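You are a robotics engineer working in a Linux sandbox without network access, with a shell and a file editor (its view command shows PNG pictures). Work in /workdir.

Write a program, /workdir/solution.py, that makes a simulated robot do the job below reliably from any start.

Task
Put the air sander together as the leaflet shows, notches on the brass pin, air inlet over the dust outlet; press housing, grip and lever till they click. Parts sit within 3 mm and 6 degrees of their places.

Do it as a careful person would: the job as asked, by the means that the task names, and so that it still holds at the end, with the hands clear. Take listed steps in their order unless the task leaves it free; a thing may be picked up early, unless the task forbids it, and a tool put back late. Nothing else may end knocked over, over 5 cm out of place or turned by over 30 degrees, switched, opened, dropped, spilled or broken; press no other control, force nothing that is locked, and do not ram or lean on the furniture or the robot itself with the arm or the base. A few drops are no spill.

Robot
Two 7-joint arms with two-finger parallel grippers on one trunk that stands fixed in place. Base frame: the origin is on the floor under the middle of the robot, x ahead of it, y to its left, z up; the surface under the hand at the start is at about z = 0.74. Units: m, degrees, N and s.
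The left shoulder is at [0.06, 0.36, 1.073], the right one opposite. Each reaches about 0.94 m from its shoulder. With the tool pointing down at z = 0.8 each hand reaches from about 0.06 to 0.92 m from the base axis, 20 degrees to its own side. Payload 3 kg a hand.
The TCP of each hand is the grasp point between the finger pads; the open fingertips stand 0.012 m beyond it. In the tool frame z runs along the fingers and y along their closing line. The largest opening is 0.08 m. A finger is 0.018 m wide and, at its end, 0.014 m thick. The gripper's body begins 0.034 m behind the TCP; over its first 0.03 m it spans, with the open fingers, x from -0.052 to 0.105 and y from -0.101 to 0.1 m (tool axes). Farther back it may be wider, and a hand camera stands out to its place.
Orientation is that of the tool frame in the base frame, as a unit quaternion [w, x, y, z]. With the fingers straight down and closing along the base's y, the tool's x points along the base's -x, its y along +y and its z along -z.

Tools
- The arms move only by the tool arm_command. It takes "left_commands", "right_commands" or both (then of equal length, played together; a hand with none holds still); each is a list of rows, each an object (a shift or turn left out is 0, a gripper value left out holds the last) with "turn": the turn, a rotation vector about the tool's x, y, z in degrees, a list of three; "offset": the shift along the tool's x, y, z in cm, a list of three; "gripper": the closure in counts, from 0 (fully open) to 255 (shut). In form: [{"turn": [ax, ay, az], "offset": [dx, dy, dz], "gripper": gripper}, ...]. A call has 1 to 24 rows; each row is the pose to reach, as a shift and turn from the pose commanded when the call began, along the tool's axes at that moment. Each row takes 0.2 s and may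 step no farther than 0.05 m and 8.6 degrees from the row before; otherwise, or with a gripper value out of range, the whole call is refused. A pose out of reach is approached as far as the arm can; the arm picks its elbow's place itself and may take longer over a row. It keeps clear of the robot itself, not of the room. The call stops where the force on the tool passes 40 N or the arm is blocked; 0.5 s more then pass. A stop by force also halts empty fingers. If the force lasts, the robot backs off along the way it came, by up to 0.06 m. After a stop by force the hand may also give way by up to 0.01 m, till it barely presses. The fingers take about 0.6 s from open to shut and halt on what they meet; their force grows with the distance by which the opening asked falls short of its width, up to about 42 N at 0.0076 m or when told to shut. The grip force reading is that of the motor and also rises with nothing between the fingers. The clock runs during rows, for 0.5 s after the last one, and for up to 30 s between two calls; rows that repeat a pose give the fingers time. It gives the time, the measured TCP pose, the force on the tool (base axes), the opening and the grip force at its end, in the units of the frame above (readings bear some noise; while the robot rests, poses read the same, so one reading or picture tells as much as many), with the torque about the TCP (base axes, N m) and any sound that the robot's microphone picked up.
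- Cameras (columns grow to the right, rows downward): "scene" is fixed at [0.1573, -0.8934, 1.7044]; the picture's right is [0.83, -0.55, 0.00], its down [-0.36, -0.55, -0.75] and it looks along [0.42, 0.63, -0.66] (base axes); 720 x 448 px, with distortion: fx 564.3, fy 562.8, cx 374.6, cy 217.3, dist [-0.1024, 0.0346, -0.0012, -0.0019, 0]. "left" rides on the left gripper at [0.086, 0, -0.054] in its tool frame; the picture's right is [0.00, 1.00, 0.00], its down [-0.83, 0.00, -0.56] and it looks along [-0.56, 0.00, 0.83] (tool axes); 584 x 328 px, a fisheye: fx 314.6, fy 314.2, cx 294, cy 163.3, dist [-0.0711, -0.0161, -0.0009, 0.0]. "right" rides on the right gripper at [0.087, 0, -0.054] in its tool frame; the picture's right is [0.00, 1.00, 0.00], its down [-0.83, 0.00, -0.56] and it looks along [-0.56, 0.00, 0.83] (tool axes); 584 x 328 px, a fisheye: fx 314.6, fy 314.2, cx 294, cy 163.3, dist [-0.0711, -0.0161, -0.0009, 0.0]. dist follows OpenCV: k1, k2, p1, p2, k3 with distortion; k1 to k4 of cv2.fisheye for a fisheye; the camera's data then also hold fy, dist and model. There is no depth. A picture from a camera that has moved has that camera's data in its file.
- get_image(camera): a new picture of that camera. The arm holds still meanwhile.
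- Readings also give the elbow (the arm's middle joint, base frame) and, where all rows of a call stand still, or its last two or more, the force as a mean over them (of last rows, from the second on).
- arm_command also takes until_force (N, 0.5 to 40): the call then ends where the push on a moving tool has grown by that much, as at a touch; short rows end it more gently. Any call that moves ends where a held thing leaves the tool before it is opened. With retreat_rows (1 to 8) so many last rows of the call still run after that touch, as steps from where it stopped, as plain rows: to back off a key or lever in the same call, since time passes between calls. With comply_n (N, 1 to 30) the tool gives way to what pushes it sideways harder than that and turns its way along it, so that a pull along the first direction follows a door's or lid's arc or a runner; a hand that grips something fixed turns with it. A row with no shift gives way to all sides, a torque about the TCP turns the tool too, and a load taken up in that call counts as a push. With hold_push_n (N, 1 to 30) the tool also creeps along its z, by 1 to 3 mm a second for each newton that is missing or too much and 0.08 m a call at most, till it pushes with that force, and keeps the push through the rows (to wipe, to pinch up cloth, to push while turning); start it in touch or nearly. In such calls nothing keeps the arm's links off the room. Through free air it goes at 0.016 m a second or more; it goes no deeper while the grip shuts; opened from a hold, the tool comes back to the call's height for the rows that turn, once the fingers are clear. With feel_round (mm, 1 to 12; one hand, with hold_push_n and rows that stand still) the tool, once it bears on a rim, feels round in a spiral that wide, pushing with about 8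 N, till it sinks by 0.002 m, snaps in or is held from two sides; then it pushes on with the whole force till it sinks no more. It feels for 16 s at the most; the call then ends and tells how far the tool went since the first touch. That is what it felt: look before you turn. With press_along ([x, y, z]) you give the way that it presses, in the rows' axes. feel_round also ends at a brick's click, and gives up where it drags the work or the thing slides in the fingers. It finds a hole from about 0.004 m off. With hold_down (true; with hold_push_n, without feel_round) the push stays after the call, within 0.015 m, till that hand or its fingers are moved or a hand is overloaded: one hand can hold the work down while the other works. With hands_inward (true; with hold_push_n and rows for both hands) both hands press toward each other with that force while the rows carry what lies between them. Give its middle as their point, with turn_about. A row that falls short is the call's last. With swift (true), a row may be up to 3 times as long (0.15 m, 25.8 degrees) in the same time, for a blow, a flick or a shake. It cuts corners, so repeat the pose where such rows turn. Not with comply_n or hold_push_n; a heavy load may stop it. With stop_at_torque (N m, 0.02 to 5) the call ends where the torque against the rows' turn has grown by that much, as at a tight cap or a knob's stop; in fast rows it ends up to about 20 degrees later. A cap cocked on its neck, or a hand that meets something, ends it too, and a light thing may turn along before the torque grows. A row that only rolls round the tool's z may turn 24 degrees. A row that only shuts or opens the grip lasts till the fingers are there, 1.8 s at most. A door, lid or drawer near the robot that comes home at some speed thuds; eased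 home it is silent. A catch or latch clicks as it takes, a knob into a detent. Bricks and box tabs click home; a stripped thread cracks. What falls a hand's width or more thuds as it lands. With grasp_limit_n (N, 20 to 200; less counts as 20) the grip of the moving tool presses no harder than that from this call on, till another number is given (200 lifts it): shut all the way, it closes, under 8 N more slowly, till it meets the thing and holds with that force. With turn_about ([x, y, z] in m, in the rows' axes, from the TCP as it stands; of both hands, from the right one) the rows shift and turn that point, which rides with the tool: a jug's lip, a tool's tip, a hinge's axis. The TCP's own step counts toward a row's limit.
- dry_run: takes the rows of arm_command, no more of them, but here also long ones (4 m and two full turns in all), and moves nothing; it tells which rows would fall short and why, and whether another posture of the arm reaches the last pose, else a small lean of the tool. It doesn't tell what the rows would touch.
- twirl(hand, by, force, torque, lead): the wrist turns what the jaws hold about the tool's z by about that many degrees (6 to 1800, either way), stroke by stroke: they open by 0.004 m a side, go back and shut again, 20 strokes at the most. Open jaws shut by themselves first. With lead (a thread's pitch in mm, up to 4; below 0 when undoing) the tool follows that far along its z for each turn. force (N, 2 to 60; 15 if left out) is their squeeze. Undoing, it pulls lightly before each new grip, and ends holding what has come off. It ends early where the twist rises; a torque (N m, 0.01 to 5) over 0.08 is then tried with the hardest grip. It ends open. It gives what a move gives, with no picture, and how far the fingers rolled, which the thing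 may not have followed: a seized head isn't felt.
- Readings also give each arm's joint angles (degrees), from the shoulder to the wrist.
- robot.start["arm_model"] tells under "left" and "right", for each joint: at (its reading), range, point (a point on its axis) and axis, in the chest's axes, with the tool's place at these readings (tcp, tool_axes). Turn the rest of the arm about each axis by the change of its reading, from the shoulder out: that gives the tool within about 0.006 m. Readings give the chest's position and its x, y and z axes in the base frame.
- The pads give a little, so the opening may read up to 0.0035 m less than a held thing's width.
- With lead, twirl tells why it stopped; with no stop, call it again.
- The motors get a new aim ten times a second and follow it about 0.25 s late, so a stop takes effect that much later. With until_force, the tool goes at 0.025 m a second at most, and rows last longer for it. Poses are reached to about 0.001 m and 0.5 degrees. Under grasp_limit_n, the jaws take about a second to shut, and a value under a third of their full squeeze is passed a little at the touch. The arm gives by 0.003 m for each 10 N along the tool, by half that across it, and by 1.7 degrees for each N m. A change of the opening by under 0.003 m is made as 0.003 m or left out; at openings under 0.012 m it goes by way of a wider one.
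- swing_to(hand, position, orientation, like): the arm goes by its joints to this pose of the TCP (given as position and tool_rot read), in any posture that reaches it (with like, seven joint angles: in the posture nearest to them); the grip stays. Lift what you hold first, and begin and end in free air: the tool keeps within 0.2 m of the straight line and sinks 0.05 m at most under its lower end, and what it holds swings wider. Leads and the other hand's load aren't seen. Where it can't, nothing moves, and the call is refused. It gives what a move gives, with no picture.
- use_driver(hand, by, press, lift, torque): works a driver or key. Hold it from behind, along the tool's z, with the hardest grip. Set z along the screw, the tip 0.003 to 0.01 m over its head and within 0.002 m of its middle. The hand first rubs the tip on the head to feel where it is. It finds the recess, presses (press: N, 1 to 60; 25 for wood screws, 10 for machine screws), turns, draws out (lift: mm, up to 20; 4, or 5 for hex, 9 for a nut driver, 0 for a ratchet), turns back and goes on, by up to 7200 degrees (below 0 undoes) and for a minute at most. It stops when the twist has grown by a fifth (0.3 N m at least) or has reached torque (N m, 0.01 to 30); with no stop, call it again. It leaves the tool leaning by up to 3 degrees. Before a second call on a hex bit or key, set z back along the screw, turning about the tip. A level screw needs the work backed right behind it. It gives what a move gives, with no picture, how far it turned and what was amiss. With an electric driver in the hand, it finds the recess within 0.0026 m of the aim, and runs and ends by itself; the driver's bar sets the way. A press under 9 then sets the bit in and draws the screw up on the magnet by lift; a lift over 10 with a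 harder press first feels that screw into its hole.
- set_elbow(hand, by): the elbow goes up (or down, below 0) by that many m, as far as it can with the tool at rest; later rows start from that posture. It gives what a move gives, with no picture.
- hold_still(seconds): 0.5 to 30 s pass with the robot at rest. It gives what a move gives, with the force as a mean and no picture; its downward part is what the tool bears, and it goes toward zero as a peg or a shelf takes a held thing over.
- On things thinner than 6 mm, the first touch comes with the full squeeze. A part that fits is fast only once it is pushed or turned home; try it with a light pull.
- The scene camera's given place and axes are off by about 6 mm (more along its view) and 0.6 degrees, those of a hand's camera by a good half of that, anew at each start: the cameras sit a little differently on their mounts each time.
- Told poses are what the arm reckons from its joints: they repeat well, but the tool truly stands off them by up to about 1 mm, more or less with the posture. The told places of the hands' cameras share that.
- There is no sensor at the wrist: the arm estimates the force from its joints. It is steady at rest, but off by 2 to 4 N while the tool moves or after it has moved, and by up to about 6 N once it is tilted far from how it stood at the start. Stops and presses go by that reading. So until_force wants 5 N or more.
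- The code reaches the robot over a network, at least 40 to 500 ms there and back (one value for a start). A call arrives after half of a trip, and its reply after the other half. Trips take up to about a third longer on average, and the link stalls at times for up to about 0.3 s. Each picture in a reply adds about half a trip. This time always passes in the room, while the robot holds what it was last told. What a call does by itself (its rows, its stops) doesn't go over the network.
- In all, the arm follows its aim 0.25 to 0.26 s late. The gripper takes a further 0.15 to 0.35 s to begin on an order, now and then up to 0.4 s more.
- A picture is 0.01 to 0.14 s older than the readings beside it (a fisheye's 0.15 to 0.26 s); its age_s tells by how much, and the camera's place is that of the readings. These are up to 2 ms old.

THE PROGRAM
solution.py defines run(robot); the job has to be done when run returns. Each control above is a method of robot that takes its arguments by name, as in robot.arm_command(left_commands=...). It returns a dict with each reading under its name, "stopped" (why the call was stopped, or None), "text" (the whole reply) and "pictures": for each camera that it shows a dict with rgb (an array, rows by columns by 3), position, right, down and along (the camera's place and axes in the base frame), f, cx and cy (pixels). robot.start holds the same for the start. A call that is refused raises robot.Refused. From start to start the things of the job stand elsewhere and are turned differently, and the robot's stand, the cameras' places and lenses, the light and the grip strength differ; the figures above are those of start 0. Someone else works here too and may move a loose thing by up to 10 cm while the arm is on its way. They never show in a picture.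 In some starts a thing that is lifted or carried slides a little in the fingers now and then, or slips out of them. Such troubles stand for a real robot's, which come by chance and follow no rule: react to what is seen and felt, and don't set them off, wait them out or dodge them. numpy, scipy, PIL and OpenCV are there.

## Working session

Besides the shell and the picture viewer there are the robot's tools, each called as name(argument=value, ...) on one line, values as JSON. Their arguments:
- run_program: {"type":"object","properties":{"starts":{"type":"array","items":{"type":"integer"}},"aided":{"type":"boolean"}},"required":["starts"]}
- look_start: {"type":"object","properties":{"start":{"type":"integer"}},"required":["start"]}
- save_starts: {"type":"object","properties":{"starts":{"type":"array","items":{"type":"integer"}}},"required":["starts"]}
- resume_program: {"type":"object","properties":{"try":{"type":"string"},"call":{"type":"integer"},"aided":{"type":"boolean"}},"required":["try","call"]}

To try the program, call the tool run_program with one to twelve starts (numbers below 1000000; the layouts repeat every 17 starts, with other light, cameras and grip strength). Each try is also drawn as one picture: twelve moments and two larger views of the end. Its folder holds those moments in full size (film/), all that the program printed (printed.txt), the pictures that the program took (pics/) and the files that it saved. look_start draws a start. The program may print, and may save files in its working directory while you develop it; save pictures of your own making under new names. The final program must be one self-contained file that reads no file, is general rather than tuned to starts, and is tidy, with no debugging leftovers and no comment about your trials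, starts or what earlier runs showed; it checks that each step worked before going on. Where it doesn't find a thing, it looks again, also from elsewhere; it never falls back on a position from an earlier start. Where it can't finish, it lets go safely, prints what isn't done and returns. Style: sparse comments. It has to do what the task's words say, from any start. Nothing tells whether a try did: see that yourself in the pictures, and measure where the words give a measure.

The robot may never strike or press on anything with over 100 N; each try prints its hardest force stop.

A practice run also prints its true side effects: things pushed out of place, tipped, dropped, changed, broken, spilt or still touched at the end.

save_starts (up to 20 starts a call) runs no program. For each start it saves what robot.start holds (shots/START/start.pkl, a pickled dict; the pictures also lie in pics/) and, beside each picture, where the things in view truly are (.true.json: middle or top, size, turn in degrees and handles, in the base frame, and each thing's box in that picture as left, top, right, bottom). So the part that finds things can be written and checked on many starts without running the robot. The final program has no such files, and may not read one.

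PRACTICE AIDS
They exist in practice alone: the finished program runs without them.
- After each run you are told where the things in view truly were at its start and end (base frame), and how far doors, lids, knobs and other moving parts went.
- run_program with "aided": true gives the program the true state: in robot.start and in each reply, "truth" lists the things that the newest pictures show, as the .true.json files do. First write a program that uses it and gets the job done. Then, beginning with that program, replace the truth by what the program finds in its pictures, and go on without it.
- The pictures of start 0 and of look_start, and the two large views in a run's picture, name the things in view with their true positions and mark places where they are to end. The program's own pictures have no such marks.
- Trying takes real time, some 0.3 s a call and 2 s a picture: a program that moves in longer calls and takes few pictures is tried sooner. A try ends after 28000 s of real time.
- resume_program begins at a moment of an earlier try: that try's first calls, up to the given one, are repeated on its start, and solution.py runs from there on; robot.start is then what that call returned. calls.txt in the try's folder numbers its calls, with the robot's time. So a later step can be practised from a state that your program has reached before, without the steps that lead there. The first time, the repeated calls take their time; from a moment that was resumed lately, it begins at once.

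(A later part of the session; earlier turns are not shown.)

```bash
            yield plain_grip(cost, hand, width, twirl)


def grips_to_shift(kind, pose):
    """Ways to take a part only to put it down elsewhere; the hand may lean."""
    height, width = HOLDS[kind]
    if kind == 'vane':
        if has_fallen(pose):
            yield from edge_pinches(pose, (0, 180))
        return
    if has_fallen(pose):
        return
    yaws = {'lever': (0, 180), 'housing': (0, 20, -20, 40, -40, 180, 160, -160, 140, -140)}.get(kind, range(0, 360, 10))
    for yaw, pitch, back in itertools.product(yaws, (0, 10, -10, 20, -20, 30, -30), (4, 24) if kind == 'lever' else (0,)):
        low = max(height, 2.5 + 12 * math.cos(math.radians(pitch)) + 9 * abs(math.sin(math.radians(pitch))))
        yield plain_grip(abs(pitch) / 5, shift(-back * MM, 0, low * MM) @ turn(yaw, pitch), width)
    if kind == 'lever':
        for yaw in (90, -90):
            yield plain_grip(4, inverse(RESTING[kind]) @ shift(-29 * MM, 0, 13.5 * MM) @ turn(yaw), 70)


def edge_pinches(pose, facings):
    """Grips on the narrow edges of a flat vane at either end; with facing 0 it points away from the camera."""
    face_up = turn(0 if pose[2, 1] > 0 else 180)
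    hand = frame([[0, 1, 0], [0, 0, 1], [1, 0, 0]], (0, 10.6 * MM, 0))
    for end, facing in itertools.product((np.eye(4), shift(z=25 * MM) @ turn(0, 180)), facings):
        yield Grip(0, face_up @ end @ hand @ turn(facing), inverse(hand @ turn(facing)), 9.0, 0)


def grips_to_right(kind, pose):
    """Ways to take a part that lies on its side so that it can be set upright."""
    if kind == 'vane':
        yield from edge_pinches(pose, (0,))
        return
    for sign in (1,) if kind == 'housing' else (1, -1):
        point = carry(pose, UP * (12 if sign > 0 else HEIGHTS[kind] - 12) * MM)
        yaw = math.degrees(math.atan2(-sign * pose[1, 2], -sign * pose[0, 2]))
        pick = inverse(pose) @ shift(*point) @ turn(yaw, -20) @ shift(z=8 * MM)
        other_end = np.eye(4) if sign > 0 else shift(z=HEIGHTS[kind] * MM) @ turn(0, 0, 180)
        yield Grip(0, pick, inverse(pick) @ other_end, HOLDS[kind].width, 0)


def setting_down(kind, held):
    """A held part's pose as it is set down: upright, or as near to that as the hand can lean."""
    if not has_fallen(held):
        return np.eye(4) if kind == 'vane' else RESTING.get(kind, np.eye(4))
    tilted = frame((turn(0, 0 if kind == 'vane' else 45) @ held)[:3, :3])
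    return shift(z=-min(solid[:, 2].min() for solid in solids_of(kind, tilted))) @ tilted
E
cat > m7_job.py <<'E'


# ---------------------------------------------------------------- the bench and the hands on it

class Thing:
    """A loose part; the pose of one that is only suspected tells no more than its place."""

    def __init__(self, kind, pose, suspected=False, staged=False):
        self.kind = kind
        self.pose = pose
        self.suspected = suspected
        self.staged = staged


class Load:
    """A part in the fingers."""

    def __init__(self, kind, held, width):
        self.kind = kind
        self.held = self.first_held = held
        self.width = width
        self.marks = moved(held, vane_tip_edges(carry(inverse(held), place_of(MOUNT)))) if kind == 'vane' else None

    def learn(self, view):
        """Notes how the part looks in the fingers while it still rests where it was taken."""
        pose, share = fit(EDGES[self.kind], view.hand @ self.held, [view], (1.5, 1.5, 0, 0, 0, 2), (4, 3, 2))
        if share > 0.6:
            self.held = self.first_held = inverse(view.hand) @ pose
        self.marks = learn_edges(view, partial(held_edges, self.kind), self.held)

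    def follow(self, view):
        """Measures how the part has slid in the fingers since then."""
        sigma = {'vane': (1.5, 0.5, 0, 0, 0, 0), 'lever': (2, 0.2, 2, 0, 3, 0)}.get(self.kind, (2, 0.2, 2, 0.3, 2, 3))
        slide, share = fit(lambda eye: self.marks, self.held @ inverse(self.first_held), [view], sigma,
                           (11, 6, 4, 3, 2, 2), held=True)
        if share > (0.8 if self.kind == 'vane' else 0.4):
            self.held = slide @ self.first_held
            if self.kind == 'vane' and abs(slide[0, 3]) > 1.8 * MM:
                raise Trouble('the vane has slid in the fingers')

    def solids(self, hand):
        return solids_of(self.kind, hand @ self.held)


class Bench:
    """Knows where everything is, and moves the hands about to look."""

    def __init__(self, robot):
        self.arms = [Arm(robot, side) for side in HANDS]
        self.loose = []
        self.base = None
        self.stack = []
        self.furniture = np.zeros((0, 3))
        self.spots = np.zeros((0, 2))
        self.surveys = 0
        self.duds = []

    def stack_solids(self):
        return [solid for kind, seat in self.stack for solid in solids_of(kind, self.base @ seat)]

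    def solids(self, without=()):
        solids = [solid for thing in self.loose if thing not in without for solid in solids_of(thing.kind, thing.pose)]
        return solids if self.base is None else solids + solids_of('base', self.base) + self.stack_solids()

    def obstacles(self, without=()):
        return np.vstack([self.furniture, *self.solids(without)])

    def missing(self, kind):
        return COUNTS[kind] - sum(thing.kind == kind for thing in self.loose) - sum(entry[0] == kind for entry in self.stack)

    def on_sander(self, pose):
        return self.base is not None and apart(pose, self.base) < 60 * MM

    def park(self, arm):
        if not arm.parked:
            self.cross(arm, RESTS[arm.side])

    def cross(self, arm, target):
        """Lifts the hand to cruising height and takes it over to the target, round the leaflet."""
        if arm.aim[2, 3] < CRUISE - MM:
            if arm.aim[2, 3] < TABLE + 0.08:
                arm.move(arm.aim @ shift(z=40 * MM), 15)
            arm.move(raised(arm.aim, (CRUISE - arm.aim[2, 3]) / MM))
        target = raised(target, max(0.0, CRUISE - target[2, 3]) / MM)
        if min(clearance(pose, 80, self.furniture) for pose in arm.line(target, 30)) < 20:
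            nearest = min(arm.aim[0, 3], target[0, 3], 0.72) - 0.1
            for end in (arm.aim, target):
                arm.swing(shift(nearest - end[0, 3]) @ end)
        arm.swing(target)

    def travel(self, arm, target, opening=None):
        for other in self.arms:
            if other is not arm:
                self.park(other)
        try:
            if apart(arm.aim, target) > 12 * MM or angle_between(arm.aim, target) > 12:
                self.cross(arm, target)
            arm.move(target, 10 if target[2, 3] < min(CRUISE, arm.aim[2, 3]) else 25, opening)
        except Dropped:
            raise
        except Trouble:
            arm.snags.append(target)
            raise

    def views_of(self, place, height, arms=None, tried=None):
        """Takes pictures of a place from about this height, each from another side; yields (arm, view)."""
        tried = [] if tried is None else tried
        while True:
            points, best = self.obstacles(), (math.inf,)
            for arm, yaw, back in itertools.product(arms or self.arms, range(0, 360, 30), (0, 50, 100)):
                ahead = 0.68 * (height + 54) - 86 + back
                pose = shift(*place) @ turn(yaw) @ shift(-ahead * MM, 0, height * MM)
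                cost = arm.strain(pose) + back / 25 + abs(wrap(yaw)) / 90 + 2 * arm.parked
                if cost < best[0] and all(angle_between(pose, old) > 50 for old in tried):
                    best = min(best, (cost + crowding(clearance(pose, 80, points) - 10), arm, pose), key=lambda entry: entry[0])
            if best[0] == math.inf:
                return
            _, arm, pose = best
            tried.append(pose)
            self.travel(arm, pose, None if arm.load else 80)
            yield arm, arm.look()

    def survey(self):
        """Looks over the whole bench and notes where everything is; each time from slightly other places."""
        views, again = [], self.surveys
        self.surveys += 1
        for arm, spots in zip(self.arms[::-1], (((0.62, -0.28), (0.38, -0.25)),
                                                ((0.38, 0.28), (0.38, 0.0), (0.62, 0.0), (0.62, 0.3)))):
            for x, y in spots:
                self.travel(arm, shift(x - 0.04 * math.sin(again), y + 0.06 * math.sin(2 * again), TABLE + 0.3), 80)
                views.append(arm.look())
        found = merge([sighting for view in views for sighting in detect(view)])
        bases = [pose for kind, pose, _ in found if kind == 'base']
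        if bases and (self.base is None or apart(bases[0], self.base) > 10 * MM):
            self.base = bases[0]
        self.loose = []
        for kind, pose, trust in found:
            if kind != 'base' and self.missing(kind) > 0 and trust > 0.25 and not self.on_sander(pose) and not self.dud(pose):
                self.loose.append(Thing(kind, pose))
        for view in views:
            self.suspect(view)
        self.map_bench(views)
        return views

    def map_bench(self, views):
        self.furniture, self.spots = furniture(views, self.solids())

    def dud(self, pose):
        return sum(apart(pose, dud) < 15 * MM for dud in self.duds) > 1

    def suspect(self, view):
        """Notes patches of colour that may be missing parts which have fallen over."""
        for kind, template in FALLEN_TEMPLATES.items():
            if self.missing(kind) > 0:
                for xy in plan_of(view, self.solids()).peaks(template)[:self.missing(kind)]:
                    pose = shift(*xy, TABLE + template[0][3] * MM) @ turn(0, 0, 90) @ shift(z=-HEIGHTS[kind] / 2 * MM)
                    if not self.dud(pose) and all(apart(pose, thing.pose) > 15 * MM for thing in self.loose):
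                        self.loose.append(Thing(kind, pose, suspected=True))

    def update(self, view):
        """Brings the places of the loose things up to date with a view."""
        for kind, pose, trust in merge(detect(view)):
            if kind == 'base':
                if apart(pose, self.base) > 8 * MM and trust > 0.3:
                    self.base = pose
                continue
            if trust < 0.3 or self.on_sander(pose) or self.dud(pose):
                continue
            known = sorted((thing for thing in self.loose if thing.kind == kind), key=lambda thing: apart(thing.pose, pose))
            if known and apart(known[0].pose, pose) < (25 if kind == 'vane' and has_fallen(known[0].pose) else 8) * MM:
                continue
            gone = [thing for thing in known if apart(thing.pose, pose) < 0.15 and self.vacated(view, thing)]
            if self.missing(kind) > 0 and not gone:
                self.loose.append(Thing(kind, pose))
            elif gone or (COUNTS[kind] == 1 and known and trust > 0.6):
                thing = (gone or known)[0]
                thing.pose, thing.suspected = pose, False

    def vacated(self, view, thing):
        hidden = self.solids([other for other in self.loose if other.kind == thing.kind])
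        pixels = view.project(carry(thing.pose, ring(1, HEIGHTS[thing.kind])))
        return (not has_fallen(thing.pose) and in_mask(view.unhidden(hidden, view.clear), pixels).all()
                and settle(thing.kind, thing.pose, view)[1] < 0.45)

    def search(self, kind, place):
        """Looks round a place from higher up for a part that has gone missing there."""
        for _, view in itertools.islice(self.views_of(np.array([*place[:2], TABLE]), 290), 2):
            self.update(view)
            self.suspect(view)
            if self.missing(kind) <= 0:
                return

    def inspect(self, thing):
        """Looks closely at a part till its pose is certain; tells whether it is there."""
        kind, views = thing.kind, []
        middle = carry(thing.pose, UP * HEIGHTS[kind] / 2 * MM)
        for _, view in itertools.islice(self.views_of(np.array([*middle[:2], TABLE]), 115 + HEIGHTS[kind]), 3):
            views.append(view)
            self.update(view)
            if apart(thing.pose, shift(*middle)) > 45 * MM:
                return self.inspect(thing)
            if not has_fallen(thing.pose):
                pose, share = settle(kind, thing.pose, view, 6, True)
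                if share > 0.7 and not (kind == 'vane' and lies_flat(pose, view)):
                    thing.pose = pose
                    if kind not in ('plate', 'cylinder') or find_notch(view, pose, HEIGHTS[kind])[1] > 0.15:
                        return True
                    continue
            if len(views) > 1:
                fits = [fit_fallen(kind, middle, rest, views[:-3:-1]) for rest in FALLEN.get(kind, ())]
                pose, share = max(fits, key=lambda entry: entry[1], default=(None, 0))
                if share > 0.68:
                    thing.pose, thing.suspected = pose, False
                    return True
                if not thing.suspected and self.vacated(view, thing):
                    break
        self.loose.remove(thing)
        self.duds.append(thing.pose)
        self.search(kind, middle)
        return False

    def find(self, kind):
        """A part of this kind with its pose made certain; those that have fallen over come last."""
        surveys = self.surveys
        for _ in range(10):
            choices = [thing for thing in self.loose if thing.kind == kind]
            if choices:
                thing = min(choices, key=lambda thing: (has_fallen(thing.pose), not thing.staged,
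                                                        thing.pose[0, 3] - 0.2 * thing.pose[1, 3]))
                if self.inspect(thing):
                    return thing
            elif self.surveys < surveys + 2:
                self.survey()
        raise Missing(f'no {kind} can be found')

    def calibrate(self, arm):
        """Finds how the camera sits on the hand, and the bench's height, from views all round the base."""
        views, poses = [], []
        middle = shift(*place_of(self.base)) @ turn(easy_yaw(arm.side, raised(self.base, 130)))
        for yaw, ahead, up, pitch in ((0, 0, 210, 0), (-120, 0, 135, 0), (-60, 0, 135, 0), (-40, -40, 150, -25),
                                      (0, 0, 135, 0), (40, 30, 150, 20), (60, -40, 150, -25), (120, 0, 135, 0)):
            pose = middle @ turn(yaw) @ shift(ahead * MM, 0, up * MM) @ turn(0, pitch)
            if reaches(arm.side, pose) and clearance(pose, 80, self.obstacles()) > 15:
                if views:
                    arm.swing(pose)
                self.travel(arm, pose)
                views.append(arm.look())
                guess = sweep(views[-1], bare_base_edges, self.base, 12, step=2)
                found, share = fit(bare_base_edges, guess, views[-1:], (5, 5, 5, 1, 1, 0))
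                if share < 0.5:
                    raise Trouble('the base is not where it was')
                poses.append(found)
        if len(views) < 4:
            raise Trouble('there is no room to look at the base')
        yaws = range(0, 360, 3)
        yaw = yaws[np.argmax([sum(contrast(view, pointer_edges, pose @ turn(yaw))[0] for view, pose in zip(views, poses))
                              for yaw in yaws])]
        base, share = calibrate_camera(views, [pose @ turn(yaw) for pose in poses], self.base @ turn(yaw))
        if share < 0.7:
            arm.mounting[:] = 0
            raise Trouble('the views of the base do not agree')
        arm.set_height_error(base[2, 3] - TABLE)
        self.base = on_table('base', base[:2, 3], heading(base))

    def locate_base(self, view, hidden=()):
        """Refines the base's pose from a view; tells whether it is about where it was thought to be."""
        hidden = [*hidden, *self.stack_solids()]
        for span in (0, 9):
            guess = sweep(view, base_edges, self.base, span, step=1.5, hidden=hidden)
            pose, share = fit(base_edges, guess, [view], (3, 3, 0, 0, 0, 1), (6, 3, 2), hidden)
            if share > 0.7:
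                self.base = pose
                return True
        return False

    def find_base(self, arm):
        """Looks for the base from above and from several sides, after it has moved."""
        for _, view in self.views_of(place_of(self.base), 250, [arm]):
            hidden = arm.load.solids(view.hand) if arm.load else []
            for _, pose, _ in merge(detect(view, ('base',), hidden))[:1]:
                self.base = pose
                if self.locate_base(view, hidden) and contrast(view, outlet_edges, self.base, hidden=hidden)[0] > 0.6:
                    return
        raise Trouble('the base cannot be found')


# ---------------------------------------------------------------- the job

class Job(Bench):
    def best_grip(self, thing, grips, step=None, without=()):
        """The easiest of these grips, as (arm, grip), or None; with a step, the seat has to be in reach too."""
        points = np.vstack([self.furniture, *self.solids((thing, *without))])
        if self.on_sander(thing.pose):
            points = np.vstack([self.furniture, carry(self.base, SHAFT[48:])])
        distance = np.linalg.norm(points[:, :2] - thing.pose[:2, 3], axis=1)
        underneath = (points[:, 2] < TABLE + 35 * MM) & (distance < 0.06) & (thing.kind == 'vane' or has_fallen(thing.pose))
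        points = points[(distance < 0.22) & ~underneath]
        gaps, least, best = {}, math.inf, None
        for grip, arm in itertools.product(grips, self.arms):
            hand = thing.pose @ grip.pick
            placing = self.base @ step.seat @ turn(grip.twirl) @ inverse(grip.held) if step else None
            cost = grip.cost + arm.strain(hand) + 1.5 * arm.parked + (arm.strain(placing) if step else 0)
            if cost < least:
                key = grip.pick.tobytes()
                if key not in gaps:
                    gaps[key] = clearance(hand, wide_opening(grip.width), points) * (lowest_corner(hand) > TABLE + 12 * MM)
                cost += crowding(gaps[key])
            if cost < least and step:
                cost += crowding(clearance(placing, 80, self.furniture))
            if cost < least:
                least, best = cost, (arm, grip)
        return best

    def way_to_take(self, thing, step, without=()):
        if has_fallen(thing.pose):
            return self.best_grip(thing, grips_to_right(thing.kind, thing.pose), without=without)
        return self.best_grip(thing, grips_to_fit(step), step, without)

    def make_way(self, thing, step):
        """Moves the part, or what is in its way, to where the hand has room."""
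        shifting = list(grips_to_shift(thing.kind, thing.pose))
        way = self.best_grip(thing, shifting)
        if way is None:
            others = sorted((other for other in self.loose if other is not thing and other.kind != 'vane'),
                            key=lambda other: apart(other.pose, thing.pose) - HEIGHTS[other.kind] * MM)[:3]
            for count, other in itertools.product((1, 3), others):
                without = (other, *others[1:count]) if count > 1 else (other,)
                if self.best_grip(thing, shifting, without=without) or self.way_to_take(thing, step, without):
                    break
            else:
                raise Trouble(f'the {step.name} cannot be reached')
            if not self.inspect(other):
                return
            thing = other
            family = grips_to_right if has_fallen(thing.pose) else grips_to_shift
            way = self.best_grip(thing, family(thing.kind, thing.pose))
            if way is None:
                raise Trouble(f'the {thing.kind} cannot be moved out of the way')
        self.pick(thing, *way)
        self.put_aside(way[0])

    def pick(self, thing, arm, grip):
        kind, wide = thing.kind, wide_opening(grip.width)
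        self.travel(arm, thing.pose @ grip.pick @ shift(z=55 * MM), wide)
        view = arm.look()
        if not self.on_sander(thing.pose):
            pose, share = settle(kind, thing.pose, view, 6 if kind == 'vane' else 3)
            if share < 0.6 or apart(pose, thing.pose) > 7 * MM:
                arm.snags.append(arm.aim)
                raise Trouble(f'the {kind} is not where it was')
            thing.pose = vane_foot(pose, view) if kind == 'vane' and not has_fallen(pose) else pose
        hand = thing.pose @ grip.pick
        flat = kind == 'vane' and has_fallen(thing.pose)
        arm.snags.append(hand)
        arm.move(hand @ shift(z=26 * MM), 10)
        arm.home_in(hand @ shift(z=20 * MM), (0.4, 0.4))
        if arm.lower(hand @ shift(z=-1.5 * MM * flat), 1.0 if flat else 2.5, 7, hand[:3, 2]) > 1.5 + 1.5 * flat:
            raise Trouble(f'the hand met something on its way to the {kind}')
        held = inverse(arm.pose) @ hand @ grip.held
        held[1, 3] = grip.held[1, 3]
        self.close_on(arm, Load(kind, held, grip.width))
        arm.snags.pop()
        if thing in self.loose:
            self.loose.remove(thing)
        if kind != 'vane':
            arm.load.learn(arm.look())
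        arm.move(raised(arm.aim, 60) if self.on_sander(thing.pose) else arm.aim @ shift(z=40 * MM), 6)

    def close_on(self, arm, load):
        # The palm grip is soft, so it gets only a light squeeze.
        arm.set_opening(54 if load.kind == 'grip' else 0)
        if abs(arm.opening / MM - load.width) > (1.2 if load.kind == 'vane' else 3.0):
            arm.set_opening(wide_opening(load.width))
            raise Trouble(f'the fingers missed the {load.kind}')
        arm.load = load
        for each in self.arms:
            each.clicked = False

    def let_go(self, arm):
        width, arm.load = arm.load.width, None
        arm.set_opening(width + 12)
        arm.move(arm.aim @ shift(z=55 * MM), 10)

    def put_aside(self, arm):
        """Sets what the hand holds down on open mat, where it is easy to take again."""
        kind, held = arm.load.kind, arm.load.held
        step = next(step for step in STEPS[len(self.stack):] if step.kind == kind)
        rest, points = setting_down(kind, held), self.obstacles()
        tall = points[points[:, 2] > TABLE + (0 if kind == 'housing' else 40) * MM]
        options = []
        for spot in self.spots:
            room = np.linalg.norm(points[:, :2] - spot, axis=1).min() / MM - (70 if kind in ('housing', 'lever') else 30)
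            far = min(np.linalg.norm(tall[:, :2] - spot, axis=1).min() / MM, 200)
            for yaw in range(0, 360, 45) if room > 25 else ():
                pose = shift(*spot, TABLE) @ turn(yaw) @ rest
                hand = pose @ inverse(held)
                options.append((arm.strain(hand) + (200 - far) / 15 + max(0, 70 - room) / 15 + apart(hand, arm.aim) / 0.15
                                + 20 * max(0, np.linalg.norm(spot - SHOULDERS[arm.side][:2]) - 0.65)
                                + 30 * max(0, 0.42 - spot[0]), pose, hand))
        options = sorted((option for option in options if option[0] < math.inf), key=lambda option: option[0])
        options = [option[1:] for option in options[:200] if clearance(option[2], 80, points) > 15]
        if not options:
            raise Trouble(f'there is no room to put the {kind} down')

        def lying(pose):
            return Thing(kind, pose if kind == 'vane' else on_table(kind, pose[:2, 3], heading(pose)), staged=True)

        pose, hand = next((option for option in options if self.way_to_take(lying(option[0]), step)), options[0])
        self.travel(arm, raised(hand, 15))
        arm.lower(raised(hand, -5), 1.0, 6)
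        self.loose.append(lying(pose))
        self.let_go(arm)

    def hand_over(self, giver, step):
        """Passes a vane that is pinched by its edges to the other hand, which takes it by its faces."""
        taker = next(arm for arm in self.arms if arm is not giver)
        station = shift(0.45, 0, TABLE + 0.27) @ turn(0, 0, 45 if giver.side == 'left' else -45)
        self.travel(giver, max((station @ turn(flip) @ inverse(giver.load.held) for flip in (0, 180)), key=lambda pose: pose[2, 2]))
        grip = min((grip for grip in grips_to_fit(step) if lean(grip.pick) < 1 and abs(heading(grip.pick)) < 1),
                   key=lambda grip: grip.cost + taker.strain(self.base @ step.seat @ turn(grip.twirl) @ inverse(grip.held)))
        hand = station @ grip.pick
        self.cross(taker, hand @ shift(z=150 * MM))
        views, vane = [], station
        try:
            for standoff in (60, 22):
                taker.move(vane @ grip.pick @ shift(z=standoff * MM), 15, wide_opening(grip.width))
                views.append(taker.look())
                shape = partial(vane_edges, above=13)
                vane = sweep(views[-1], shape, vane, 6, step=0.75)
                vane, share = fit(shape, vane, views, (3, 3, 1.5, 0, 0, 0), (5, 3, 2, 2))
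                if share < 0.55:
                    raise Trouble('the vane is not to be seen in the other hand')
            hand = vane @ grip.pick
            taker.home_in(hand @ shift(z=12 * MM), (0.4, 0.4))
            if taker.lower(hand, 1.5, 7, hand[:3, 2]) > 2:
                raise Trouble('the hands met in passing the vane')
            held = inverse(taker.pose) @ vane
            self.close_on(taker, Load('vane', shift(held[0, 3], 0, held[2, 3]), grip.width))
            giver.load = None
            giver.set_opening(30)
        finally:
            taker.move(taker.aim @ shift(z=100 * MM), 10)
        return taker, grip

    def aim_point(self, arm, step, twirl):
        """Where the held part has to go, from a view taken just above the sander."""
        load = arm.load
        # A lever that points at the camera hides what is below it.
        asides = (70, -70, 70, -70) if step.kind == 'lever' and load.held[0, 0] > 0 else (0, 0, 50, -50)
        for aside in asides:
            above = raised(self.base @ step.seat @ turn(twirl) @ inverse(load.held), step.entry + 45) @ shift(0, aside * MM)
            if not reaches(arm.side, above) or clearance(above, 80, self.furniture) < 2:
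                continue
            self.travel(arm, above)
            view = arm.look()
            load.follow(view)
            hidden = load.solids(view.hand)
            if not self.locate_base(view, hidden):
                self.find_base(arm)
            elif step.kind not in CARRIERS or self.refit(CARRIERS[step.kind], view, hidden):
                return self.seat_of(step) @ turn(twirl)
        raise Trouble(f'the seat of the {step.name} is out of sight or out of reach')

    def seat_of(self, step):
        if step.kind not in CARRIERS:
            return self.base @ step.seat
        index = next(k for k, other in enumerate(STEPS) if other.kind == CARRIERS[step.kind])
        return self.base @ self.stack[index][1] @ inverse(STEPS[index].seat) @ step.seat

    def refit(self, kind, view, hidden):
        """Measures a fitted part anew; tells whether it could be seen."""
        index = next(k for k, entry in enumerate(self.stack) if entry[0] == kind)
        if kind == 'rotor':
            hidden = [*hidden, *solids_of('base', self.base)[2:]]
        else:
            hidden = [*hidden, *self.stack_solids()[len(self.stack) + 3:]][:len(hidden)]
        pose, share = fit(EDGES[kind], self.base @ self.stack[index][1], [view], (1, 1, 0, 0, 0, 3), (4, 3, 2), hidden)
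        if share > 0.5:
            self.stack[index] = (kind, inverse(self.base) @ pose)
        return share > 0.5

    def insert(self, arm, step, twirl):
        """Lowers the held part onto its seat; where it catches, aims anew a little to the side."""
        if step.kind == 'vane':
            tolerance, force = (0.5, 0.12), 7
            offsets = [(0, 0), (0, 0), (0.4, 0.35), (0.4, -0.35), (-0.5, 0), (0, 0.7), (0, -0.7), (1.0, 0)]
        else:
            tolerance, force = (0.25, 0.25), 13
            offsets = [(0, 0), (0, 0), (0.7, 0), (-0.7, 0), (0, 0.7), (0, -0.7)]
        for x, y in offsets:
            hand = self.aim_point(arm, step, twirl) @ turn(-twirl) @ shift(x * MM, y * MM) @ turn(twirl) @ inverse(arm.load.held)
            if apart(arm.aim, hand) > 20 * MM:
                arm.move(raised(hand, step.entry + 45), 20)
            arm.move(raised(hand, step.entry + 9), 10)
            arm.home_in(raised(hand, step.entry + 2), tolerance)
            left = arm.lower(raised(hand, step.release), 1.0 if step.entry < 30 else 1.5, force) + step.release
            if left < (step.release + 3 if step.kind == 'vane' else max(step.proud, step.release + 2.5)):
                return self.let_go(arm)
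            arm.move(raised(arm.aim, step.entry + 6 - left), 4)
        raise Trouble(f'the {step.name} does not go on')

    def examine(self, step):
        """The pose of this step's part if it is on the sander, be it on its seat or above it."""
        shape = partial(fitted_edges, step.kind, not self.stack)
        yaws = {'rotor': range(-36, 36, 6), 'housing': range(-20, 21, 5)}.get(step.kind, (0,))
        shifts = np.mgrid[-1:2, -1:2, 0:step.entry + 3].reshape(3, -1).T * MM
        near = [arm for arm in self.arms if apart(arm.aim, self.seat_of(step)) < 30 * MM and lean(arm.aim) < 10
                and 60 * MM < arm.aim[2, 3] - self.seat_of(step)[2, 3] < 0.14]
        tried = [arm.aim for arm in near]
        others = self.views_of(place_of(self.seat_of(step)), 90 + HEIGHTS[step.kind], tried=tried)
        for arm, view in itertools.islice(itertools.chain(((arm, arm.look()) for arm in near), others), 3):
            if not self.locate_base(view):
                self.find_base(arm)
                continue
            seat = self.seat_of(step)
            hidden = solids_of('base', self.base)[2:] if step.kind not in PRESSED else []
            scores = np.array([contrast(view, shape, seat @ turn(yaw), shifts, hidden) for yaw in yaws])
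            which, where = np.unravel_index((scores - 0.05 * (shifts[:, 2] > 2 * MM)).argmax(), scores.shape)
            guess = shift(*shifts[where]) @ seat @ turn(yaws[which])
            tilt = 0 if step.kind == 'vane' else 0.5 if shifts[where, 2] < 3 * MM else 4
            pose, share = fit(shape, guess, [view], (0.6, 0.6, 3, tilt, tilt, 3), (6, 4, 3, 2), hidden)
            if share > 0.62:
                return pose
        return None

    def is_on(self, step, pose):
        off = inverse(self.seat_of(step)) @ pose
        turned = abs(heading(off)) > 3 and step.kind in ('rotor', 'housing')
        return off[2, 3] < (step.proud + (step.kind in PRESSED)) * MM and not turned

    def press(self, step):
        """Presses a part home with the fingertips; on the bearing they straddle the shaft."""
        top = shift(*carry(self.seat_of(step), UP * (HEIGHTS[step.kind] + 12) * MM))
        options = [(arm, top @ turn(yaw)) for arm in self.arms for yaw in (heading(arm.aim), *range(0, 360, 45))]
        arm, top = min(options, key=lambda option: option[0].strain(option[1]) + 2 * option[0].parked
                       + angle_between(option[0].aim, option[1]) / 45 + crowding(clearance(option[1], 12, self.furniture)))
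        self.travel(arm, raised(top, 25), 13 if step.kind == 'bearing' else 0)

        def clicked():
            return any(each.clicked for each in self.arms)

        left = arm.lower(raised(top, -4), 1.5, 6) - 4
        for force in (30,) if step.kind == 'bearing' else (18, 28, 36):
            if left < step.proud + 2 and not (clicked() and left < 1.5):
                left = arm.lower(raised(top, -15), 1.0, force) - 15
        arm.move(raised(top, 45), 10)
        if left > 2.2 or not (clicked() or step.kind == 'bearing'):
            raise Trouble(f'the {step.name} has not gone home')

    def advance(self, step):
        """Does the next thing that this step needs; tells whether its part is now fitted."""
        pose = self.examine(step) if self.brought else None
        if pose is not None and self.is_on(step, pose):
            if step.kind in PRESSED:
                self.press(step)
            self.stack.append((step.kind, step.seat))
            return True
        if pose is None and self.brought:
            self.brought = False
            if self.missing(step.kind) > 0:
                self.search(step.kind, self.last_seen)
        thing = self.find(step.kind) if pose is None else Thing(step.kind, pose)
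        way = self.way_to_take(thing, step)
        if way is None:
            self.make_way(thing, step)
            return False
        arm, grip = way
        self.pick(thing, arm, grip)
        if has_fallen(thing.pose):
            if step.kind != 'vane':
                self.put_aside(arm)
                return False
            arm, grip = self.hand_over(arm, step)
        self.brought, self.last_seen = True, place_of(self.base)
        self.insert(arm, step, grip.twirl)
        return False

    def prepare(self):
        views = self.survey()
        if self.base is None:
            raise Trouble('the base cannot be found')
        for arm in self.arms:
            if not arm.mounting.any():
                self.calibrate(arm)
        self.map_bench(views)
        return True

    def empty_hands(self):
        for arm in self.arms:
            if arm.load:
                self.put_aside(arm)
                self.brought = False

    def persist(self, action, tries):
        """Repeats an action, from whatever state the last try left, until it tells that it is done."""
        self.brought = False
        for _ in range(tries):
            try:
                self.empty_hands()
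                if action():
                    return
            except Missing:
                raise
            except Dropped as trouble:
                print(trouble)
                self.brought, self.last_seen = True, trouble.place
            except Trouble as trouble:
                print(trouble)
        raise Trouble('it has not worked after many tries')

    def work(self):
        self.persist(self.prepare, 4)
        for step in STEPS:
            self.persist(partial(self.advance, step), 16)

    def withdraw(self):
        """Sets down whatever is held and takes the hands clear."""
        for action in (self.empty_hands, *(partial(self.park, arm) for arm in self.arms)):
            for _ in range(2):
                try:
                    action()
                    break
                except Trouble as trouble:
                    print(trouble)
E
cat > m8_run.py <<'E'


def run(robot):
    job = Job(robot)
    try:
        job.work()
    except (Trouble, robot.Refused) as trouble:
        print(trouble)
    job.withdraw()
    undone = [step.name for step in STEPS[len(job.stack):]]
    print('not fitted: ' + ', '.join(undone) if undone else 'the sander is assembled')
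E
python3 - <<'E'
def sub(path,a,b,n=1):
    s=open(path).read();assert a in s,(path,a);open(path,'w').write(s.replace(a,b,n))
sub('m1_geom.py','''class Dropped(''','''class Missing(Trouble):
    """A part is nowhere to be seen."""


class Dropped(''')
sub('m7_job.py','''        else:
            hidden = [*hidden, *self.stack_solids()[len(self.stack) + 3:]][:len(hidden)]
''','')
sub('m7_job.py','''class Job(Bench):
''','''class Job(Bench):
    def __init__(self, robot):
        super().__init__(robot)
        self.brought = False
        self.last_seen = None

''')
s=open('tail_dev.py').read()
s=s.replace("if isinstance(x,Grip): return f'Grip({x.arm.side} {show(x.pick)} {x.twirl})'","if isinstance(x,Grip): return f'Grip({show(x.pick)} {x.twirl})'\n    if isinstance(x,Load): return 'Load'+show(x.held)")
s=s.replace("load=arm[0].load if arm else None","load=(arm[0].load.kind,arm[0].load.held) if arm and arm[0].load else None")
s=s.replace("getattr(x,'__name__','f')","getattr(getattr(x,'func',x),'__name__','f')")
a=s.index("for _n,_f in list(vars(Job)");b=s.index("Job.best_grip=")
s=s[:a]+'''for _c in (Bench,Job):
  for _n,_f in list(vars(_c).items()):
    if callable(_f) and _n not in('__init__','stack_solids','solids','obstacles','park','cross','travel','views_of','on_sander','best_grip','persist','vacated','missing','dud','seat_of','way_to_take','empty_hands','suspect','map_bench','update','close_on','is_on','refit','locate_base'): setattr(_c,_n,traced(_f,_n,1))
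'''+s[s.index("Arm.lower=traced"):]
s=s.replace("not in('settle',) : note","not in('settle','fit_fallen') : note").replace("not in('settle','detect')","not in('settle','detect','vacated','lies_flat')")
s=s.replace("find_notch=_outer(find_notch,'notch')","find_notch=_outer(find_notch,'notch');fit_fallen=_outer(fit_fallen,'fallen');vane_foot=_outer(vane_foot,'foot')")
a=s.index("    except Exception: traceback")
s=s[:a]+'''    except Exception: print('CRASH',traceback.format_exc()[-500:])
    print('calls',spy.n,'clock',spy.last['clock']);spy.save()
'''
s=s.replace("o=f(**k);s.n+=1;","\n            try: o=f(**k)\n            except s.Refused as e: note('  REFUSED',name,str(e)[:150]);raise\n            s.n+=1;").replace("            \n","")
open('tail_dev.py','w').write(s)
E
./build.sh; cat > p1.py <<'E'
from sv import *
import time
class Fake:
    start=pickle.load(open('/workdir/shots/0/start.pkl','rb'))
for s in range(34,51):
    V,tr=survey_of(s);W=true_poses(tr);J=Job(Fake())
    for a in J.arms: a.aim=RESTS[a.side]
    J.base=W['base'][0];J.loose=[Thing(k,on_table(k,p[:2,3],heading(p))) for k,v in W.items() if k!='base' for p in v];J.map_bench(V);t=time.time()
    line=f'{s%17} spots {len(J.spots)}'
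    for st in STEPS:
        th=min([x for x in J.loose if x.kind==st.kind],key=lambda o:o.pose[0,3]-.2*o.pose[1,3])
        g=J.way_to_take(th,st)
        if g: line+=f' {st.kind[:2]}{g[0].side[0].upper()}'+(f'{lean(th.pose@g[1].pick):.0f}' if st.kind=='vane' else f'{heading(g[1].pick):.0f}' if st.kind=='lever' else '')
        else:
            g=J.best_grip(th,grips_to_shift(st.kind,th.pose))
            if g: line+=f' *{st.kind}:shift{lean(th.pose@g[1].pick):.0f}w{g[1].width}*'
            else:
                b=[o.kind for o in J.loose if o is not th and o.kind!='vane' and J.way_to_take(th,st,(o,))];line+=f' *{st.kind}:blocked{b}*'
        J.loose.remove(th);J.stack.append((st.kind,st.seat))
    print(line,f'{time.time()-t:.1f}s')
E
python3 p1.py
```

```text
1825 /workdir/solution.py
0 spots 1066 plL roL cyL vaR8 vaR11 vaR11 vaR11 vaR11 plL beL hoR grL *lever:shift4w20.5* 0.2s
1 spots 886 plL roL cyL vaL0 vaL0 vaR0 vaR0 vaR0 plL beL hoR grL leR0 0.1s
2 spots 924 plL roL cyR vaR8 vaR8 vaR8 vaR8 vaR8 plL beR hoR grL leR180 0.2s
3 spots 1008 plL roL cyL vaR8 vaR4 vaR4 vaR4 vaR4 plL beL hoL grL leR180 0.2s
4 spots 853 plL roL cyL vaL0 vaR0 vaL0 vaR0 vaR0 plL beL hoR grL leR0 0.1s
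5 spots 1042 plL roL cyL vaR4 vaR4 vaR4 vaR0 vaR0 plL beL hoL grL *lever:shift0w70* 0.1s
6 spots 1047 plR roL cyL *vane:blocked['housing']* *vane:blocked['housing']* *vane:blocked['housing']* *vane:blocked['housing']* vaR4 plL beL hoR grL leR180 0.3s
7 spots 1026 plL roL cyL vaR0 vaR0 vaR0 vaR0 vaR0 plL beL hoR grL *lever:shift14w20.5* 0.1s
8 spots 901 plL roR cyL vaR0 vaR0 vaR0 vaR0 vaR0 plL beL hoR grL leR0 0.2s
9 spots 942 plL roL cyR vaR8 vaR8 vaR8 vaR8 vaR0 plR beL hoR grL *lever:shift14w20.5* 0.2s
10 spots 904 plL roL cyL vaR8 vaR8 vaL11 vaR8 vaR8 plL beL hoL grL leR0 0.2s
11 spots 1036 plL roL cyL vaL4 vaR4 vaR4 vaR8 vaR8 plL beL hoL grL leR0 0.2s
12 spots 1073 plR roL cyL vaR0 vaR8 vaR8 vaR8 vaR4 plL beL hoR grL leR180 0.2s
13 spots 948 plR roR cyL vaR0 vaR0 vaR0 vaR0 vaR0 plL beL hoR grL leL180 0.1s
14 spots 1065 plL *rotor:shift20w32.9* *cylinder:shift20w47.4* vaR8 vaR11 vaR14 vaR14 vaR14 *plate:shift10w46.8* beL hoR grR leR180 0.2s
15 spots 1036 plL roL cyL vaR8 vaR8 vaR8 vaR4 vaR4 plL *bearing:shift20w22.4* hoR grL leR180 0.2s
16 spots 1062 plL roR cyL vaR0 vaR0 vaR0 vaR0 vaR0 plL beL hoR grL leR180 0.2s
```

```bash
cd /workdir/dev && ls && wc -l m*.py && cat build.sh && ls ../runs | tail -20
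```

```text
a.png
b.png
b1.py
b2.py
build.sh
c.png
calL.npy
cal_005_start0_left.npy
cal_005_start0_right.npy
cal_005_start3_left.npy
cal_005_start3_right.npy
cal_005_start9_left.npy
cal_005_start9_right.npy
calls.py
col.py
col2.py
d.png
d1.py
dv.py
ex1.py
ex2.py
ex3.py
ex4.py
ex5.py
ex6.py
ex7.py
ex8.py
exp.sh
f1.py
f2.py
f3.py
g1.py
g2.py
g3.py
g4.py
g5.py
g6.py
h1.py
lay.py
lib0.py
lib1.py
m0.png
m12.png
m1_geom.py
m2_view.py
m3_parts.py
m4.png
m4_find.py
m5_arm.py
m6_plan.py
m7_job.py
m8.png
m8_run.py
mont.py
moves.py
old1
p1.py
p2.py
pics.py
sv.py
tab.py
tail_dev.py
v0.py
v1.py
v2.py
v3.py
v4.py
v5.py
v6.py
v7.py
v8.py
v9.py
vanes.pkl
vl.py
  115 m1_geom.py
  265 m2_view.py
  157 m3_parts.py
  255 m4_find.py
  174 m5_arm.py
  133 m6_plan.py
  627 m7_job.py
   11 m8_run.py
   13 mont.py
   14 moves.py
 1764 total
#!/bin/bash
cd /workdir/dev
cat m1_geom.py m2_view.py m3_parts.py m4_find.py m5_arm.py m6_plan.py m7_job.py m8_run.py > /workdir/solution.py
[ "$1" = final ] || cat tail_dev.py >> /workdir/solution.py
python3 -m py_compile /workdir/solution.py && wc -l /workdir/solution.py; rm -rf /workdir/__pycache__
012_start48
012_start49
012_start50
013_start0
013_start1
013_start2
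013_start3
014_start1
015_start1
015_start10
015_start11
015_start12
015_start13
015_start2
015_start3
015_start4
015_start6
015_start7
015_start8
015_start9
```

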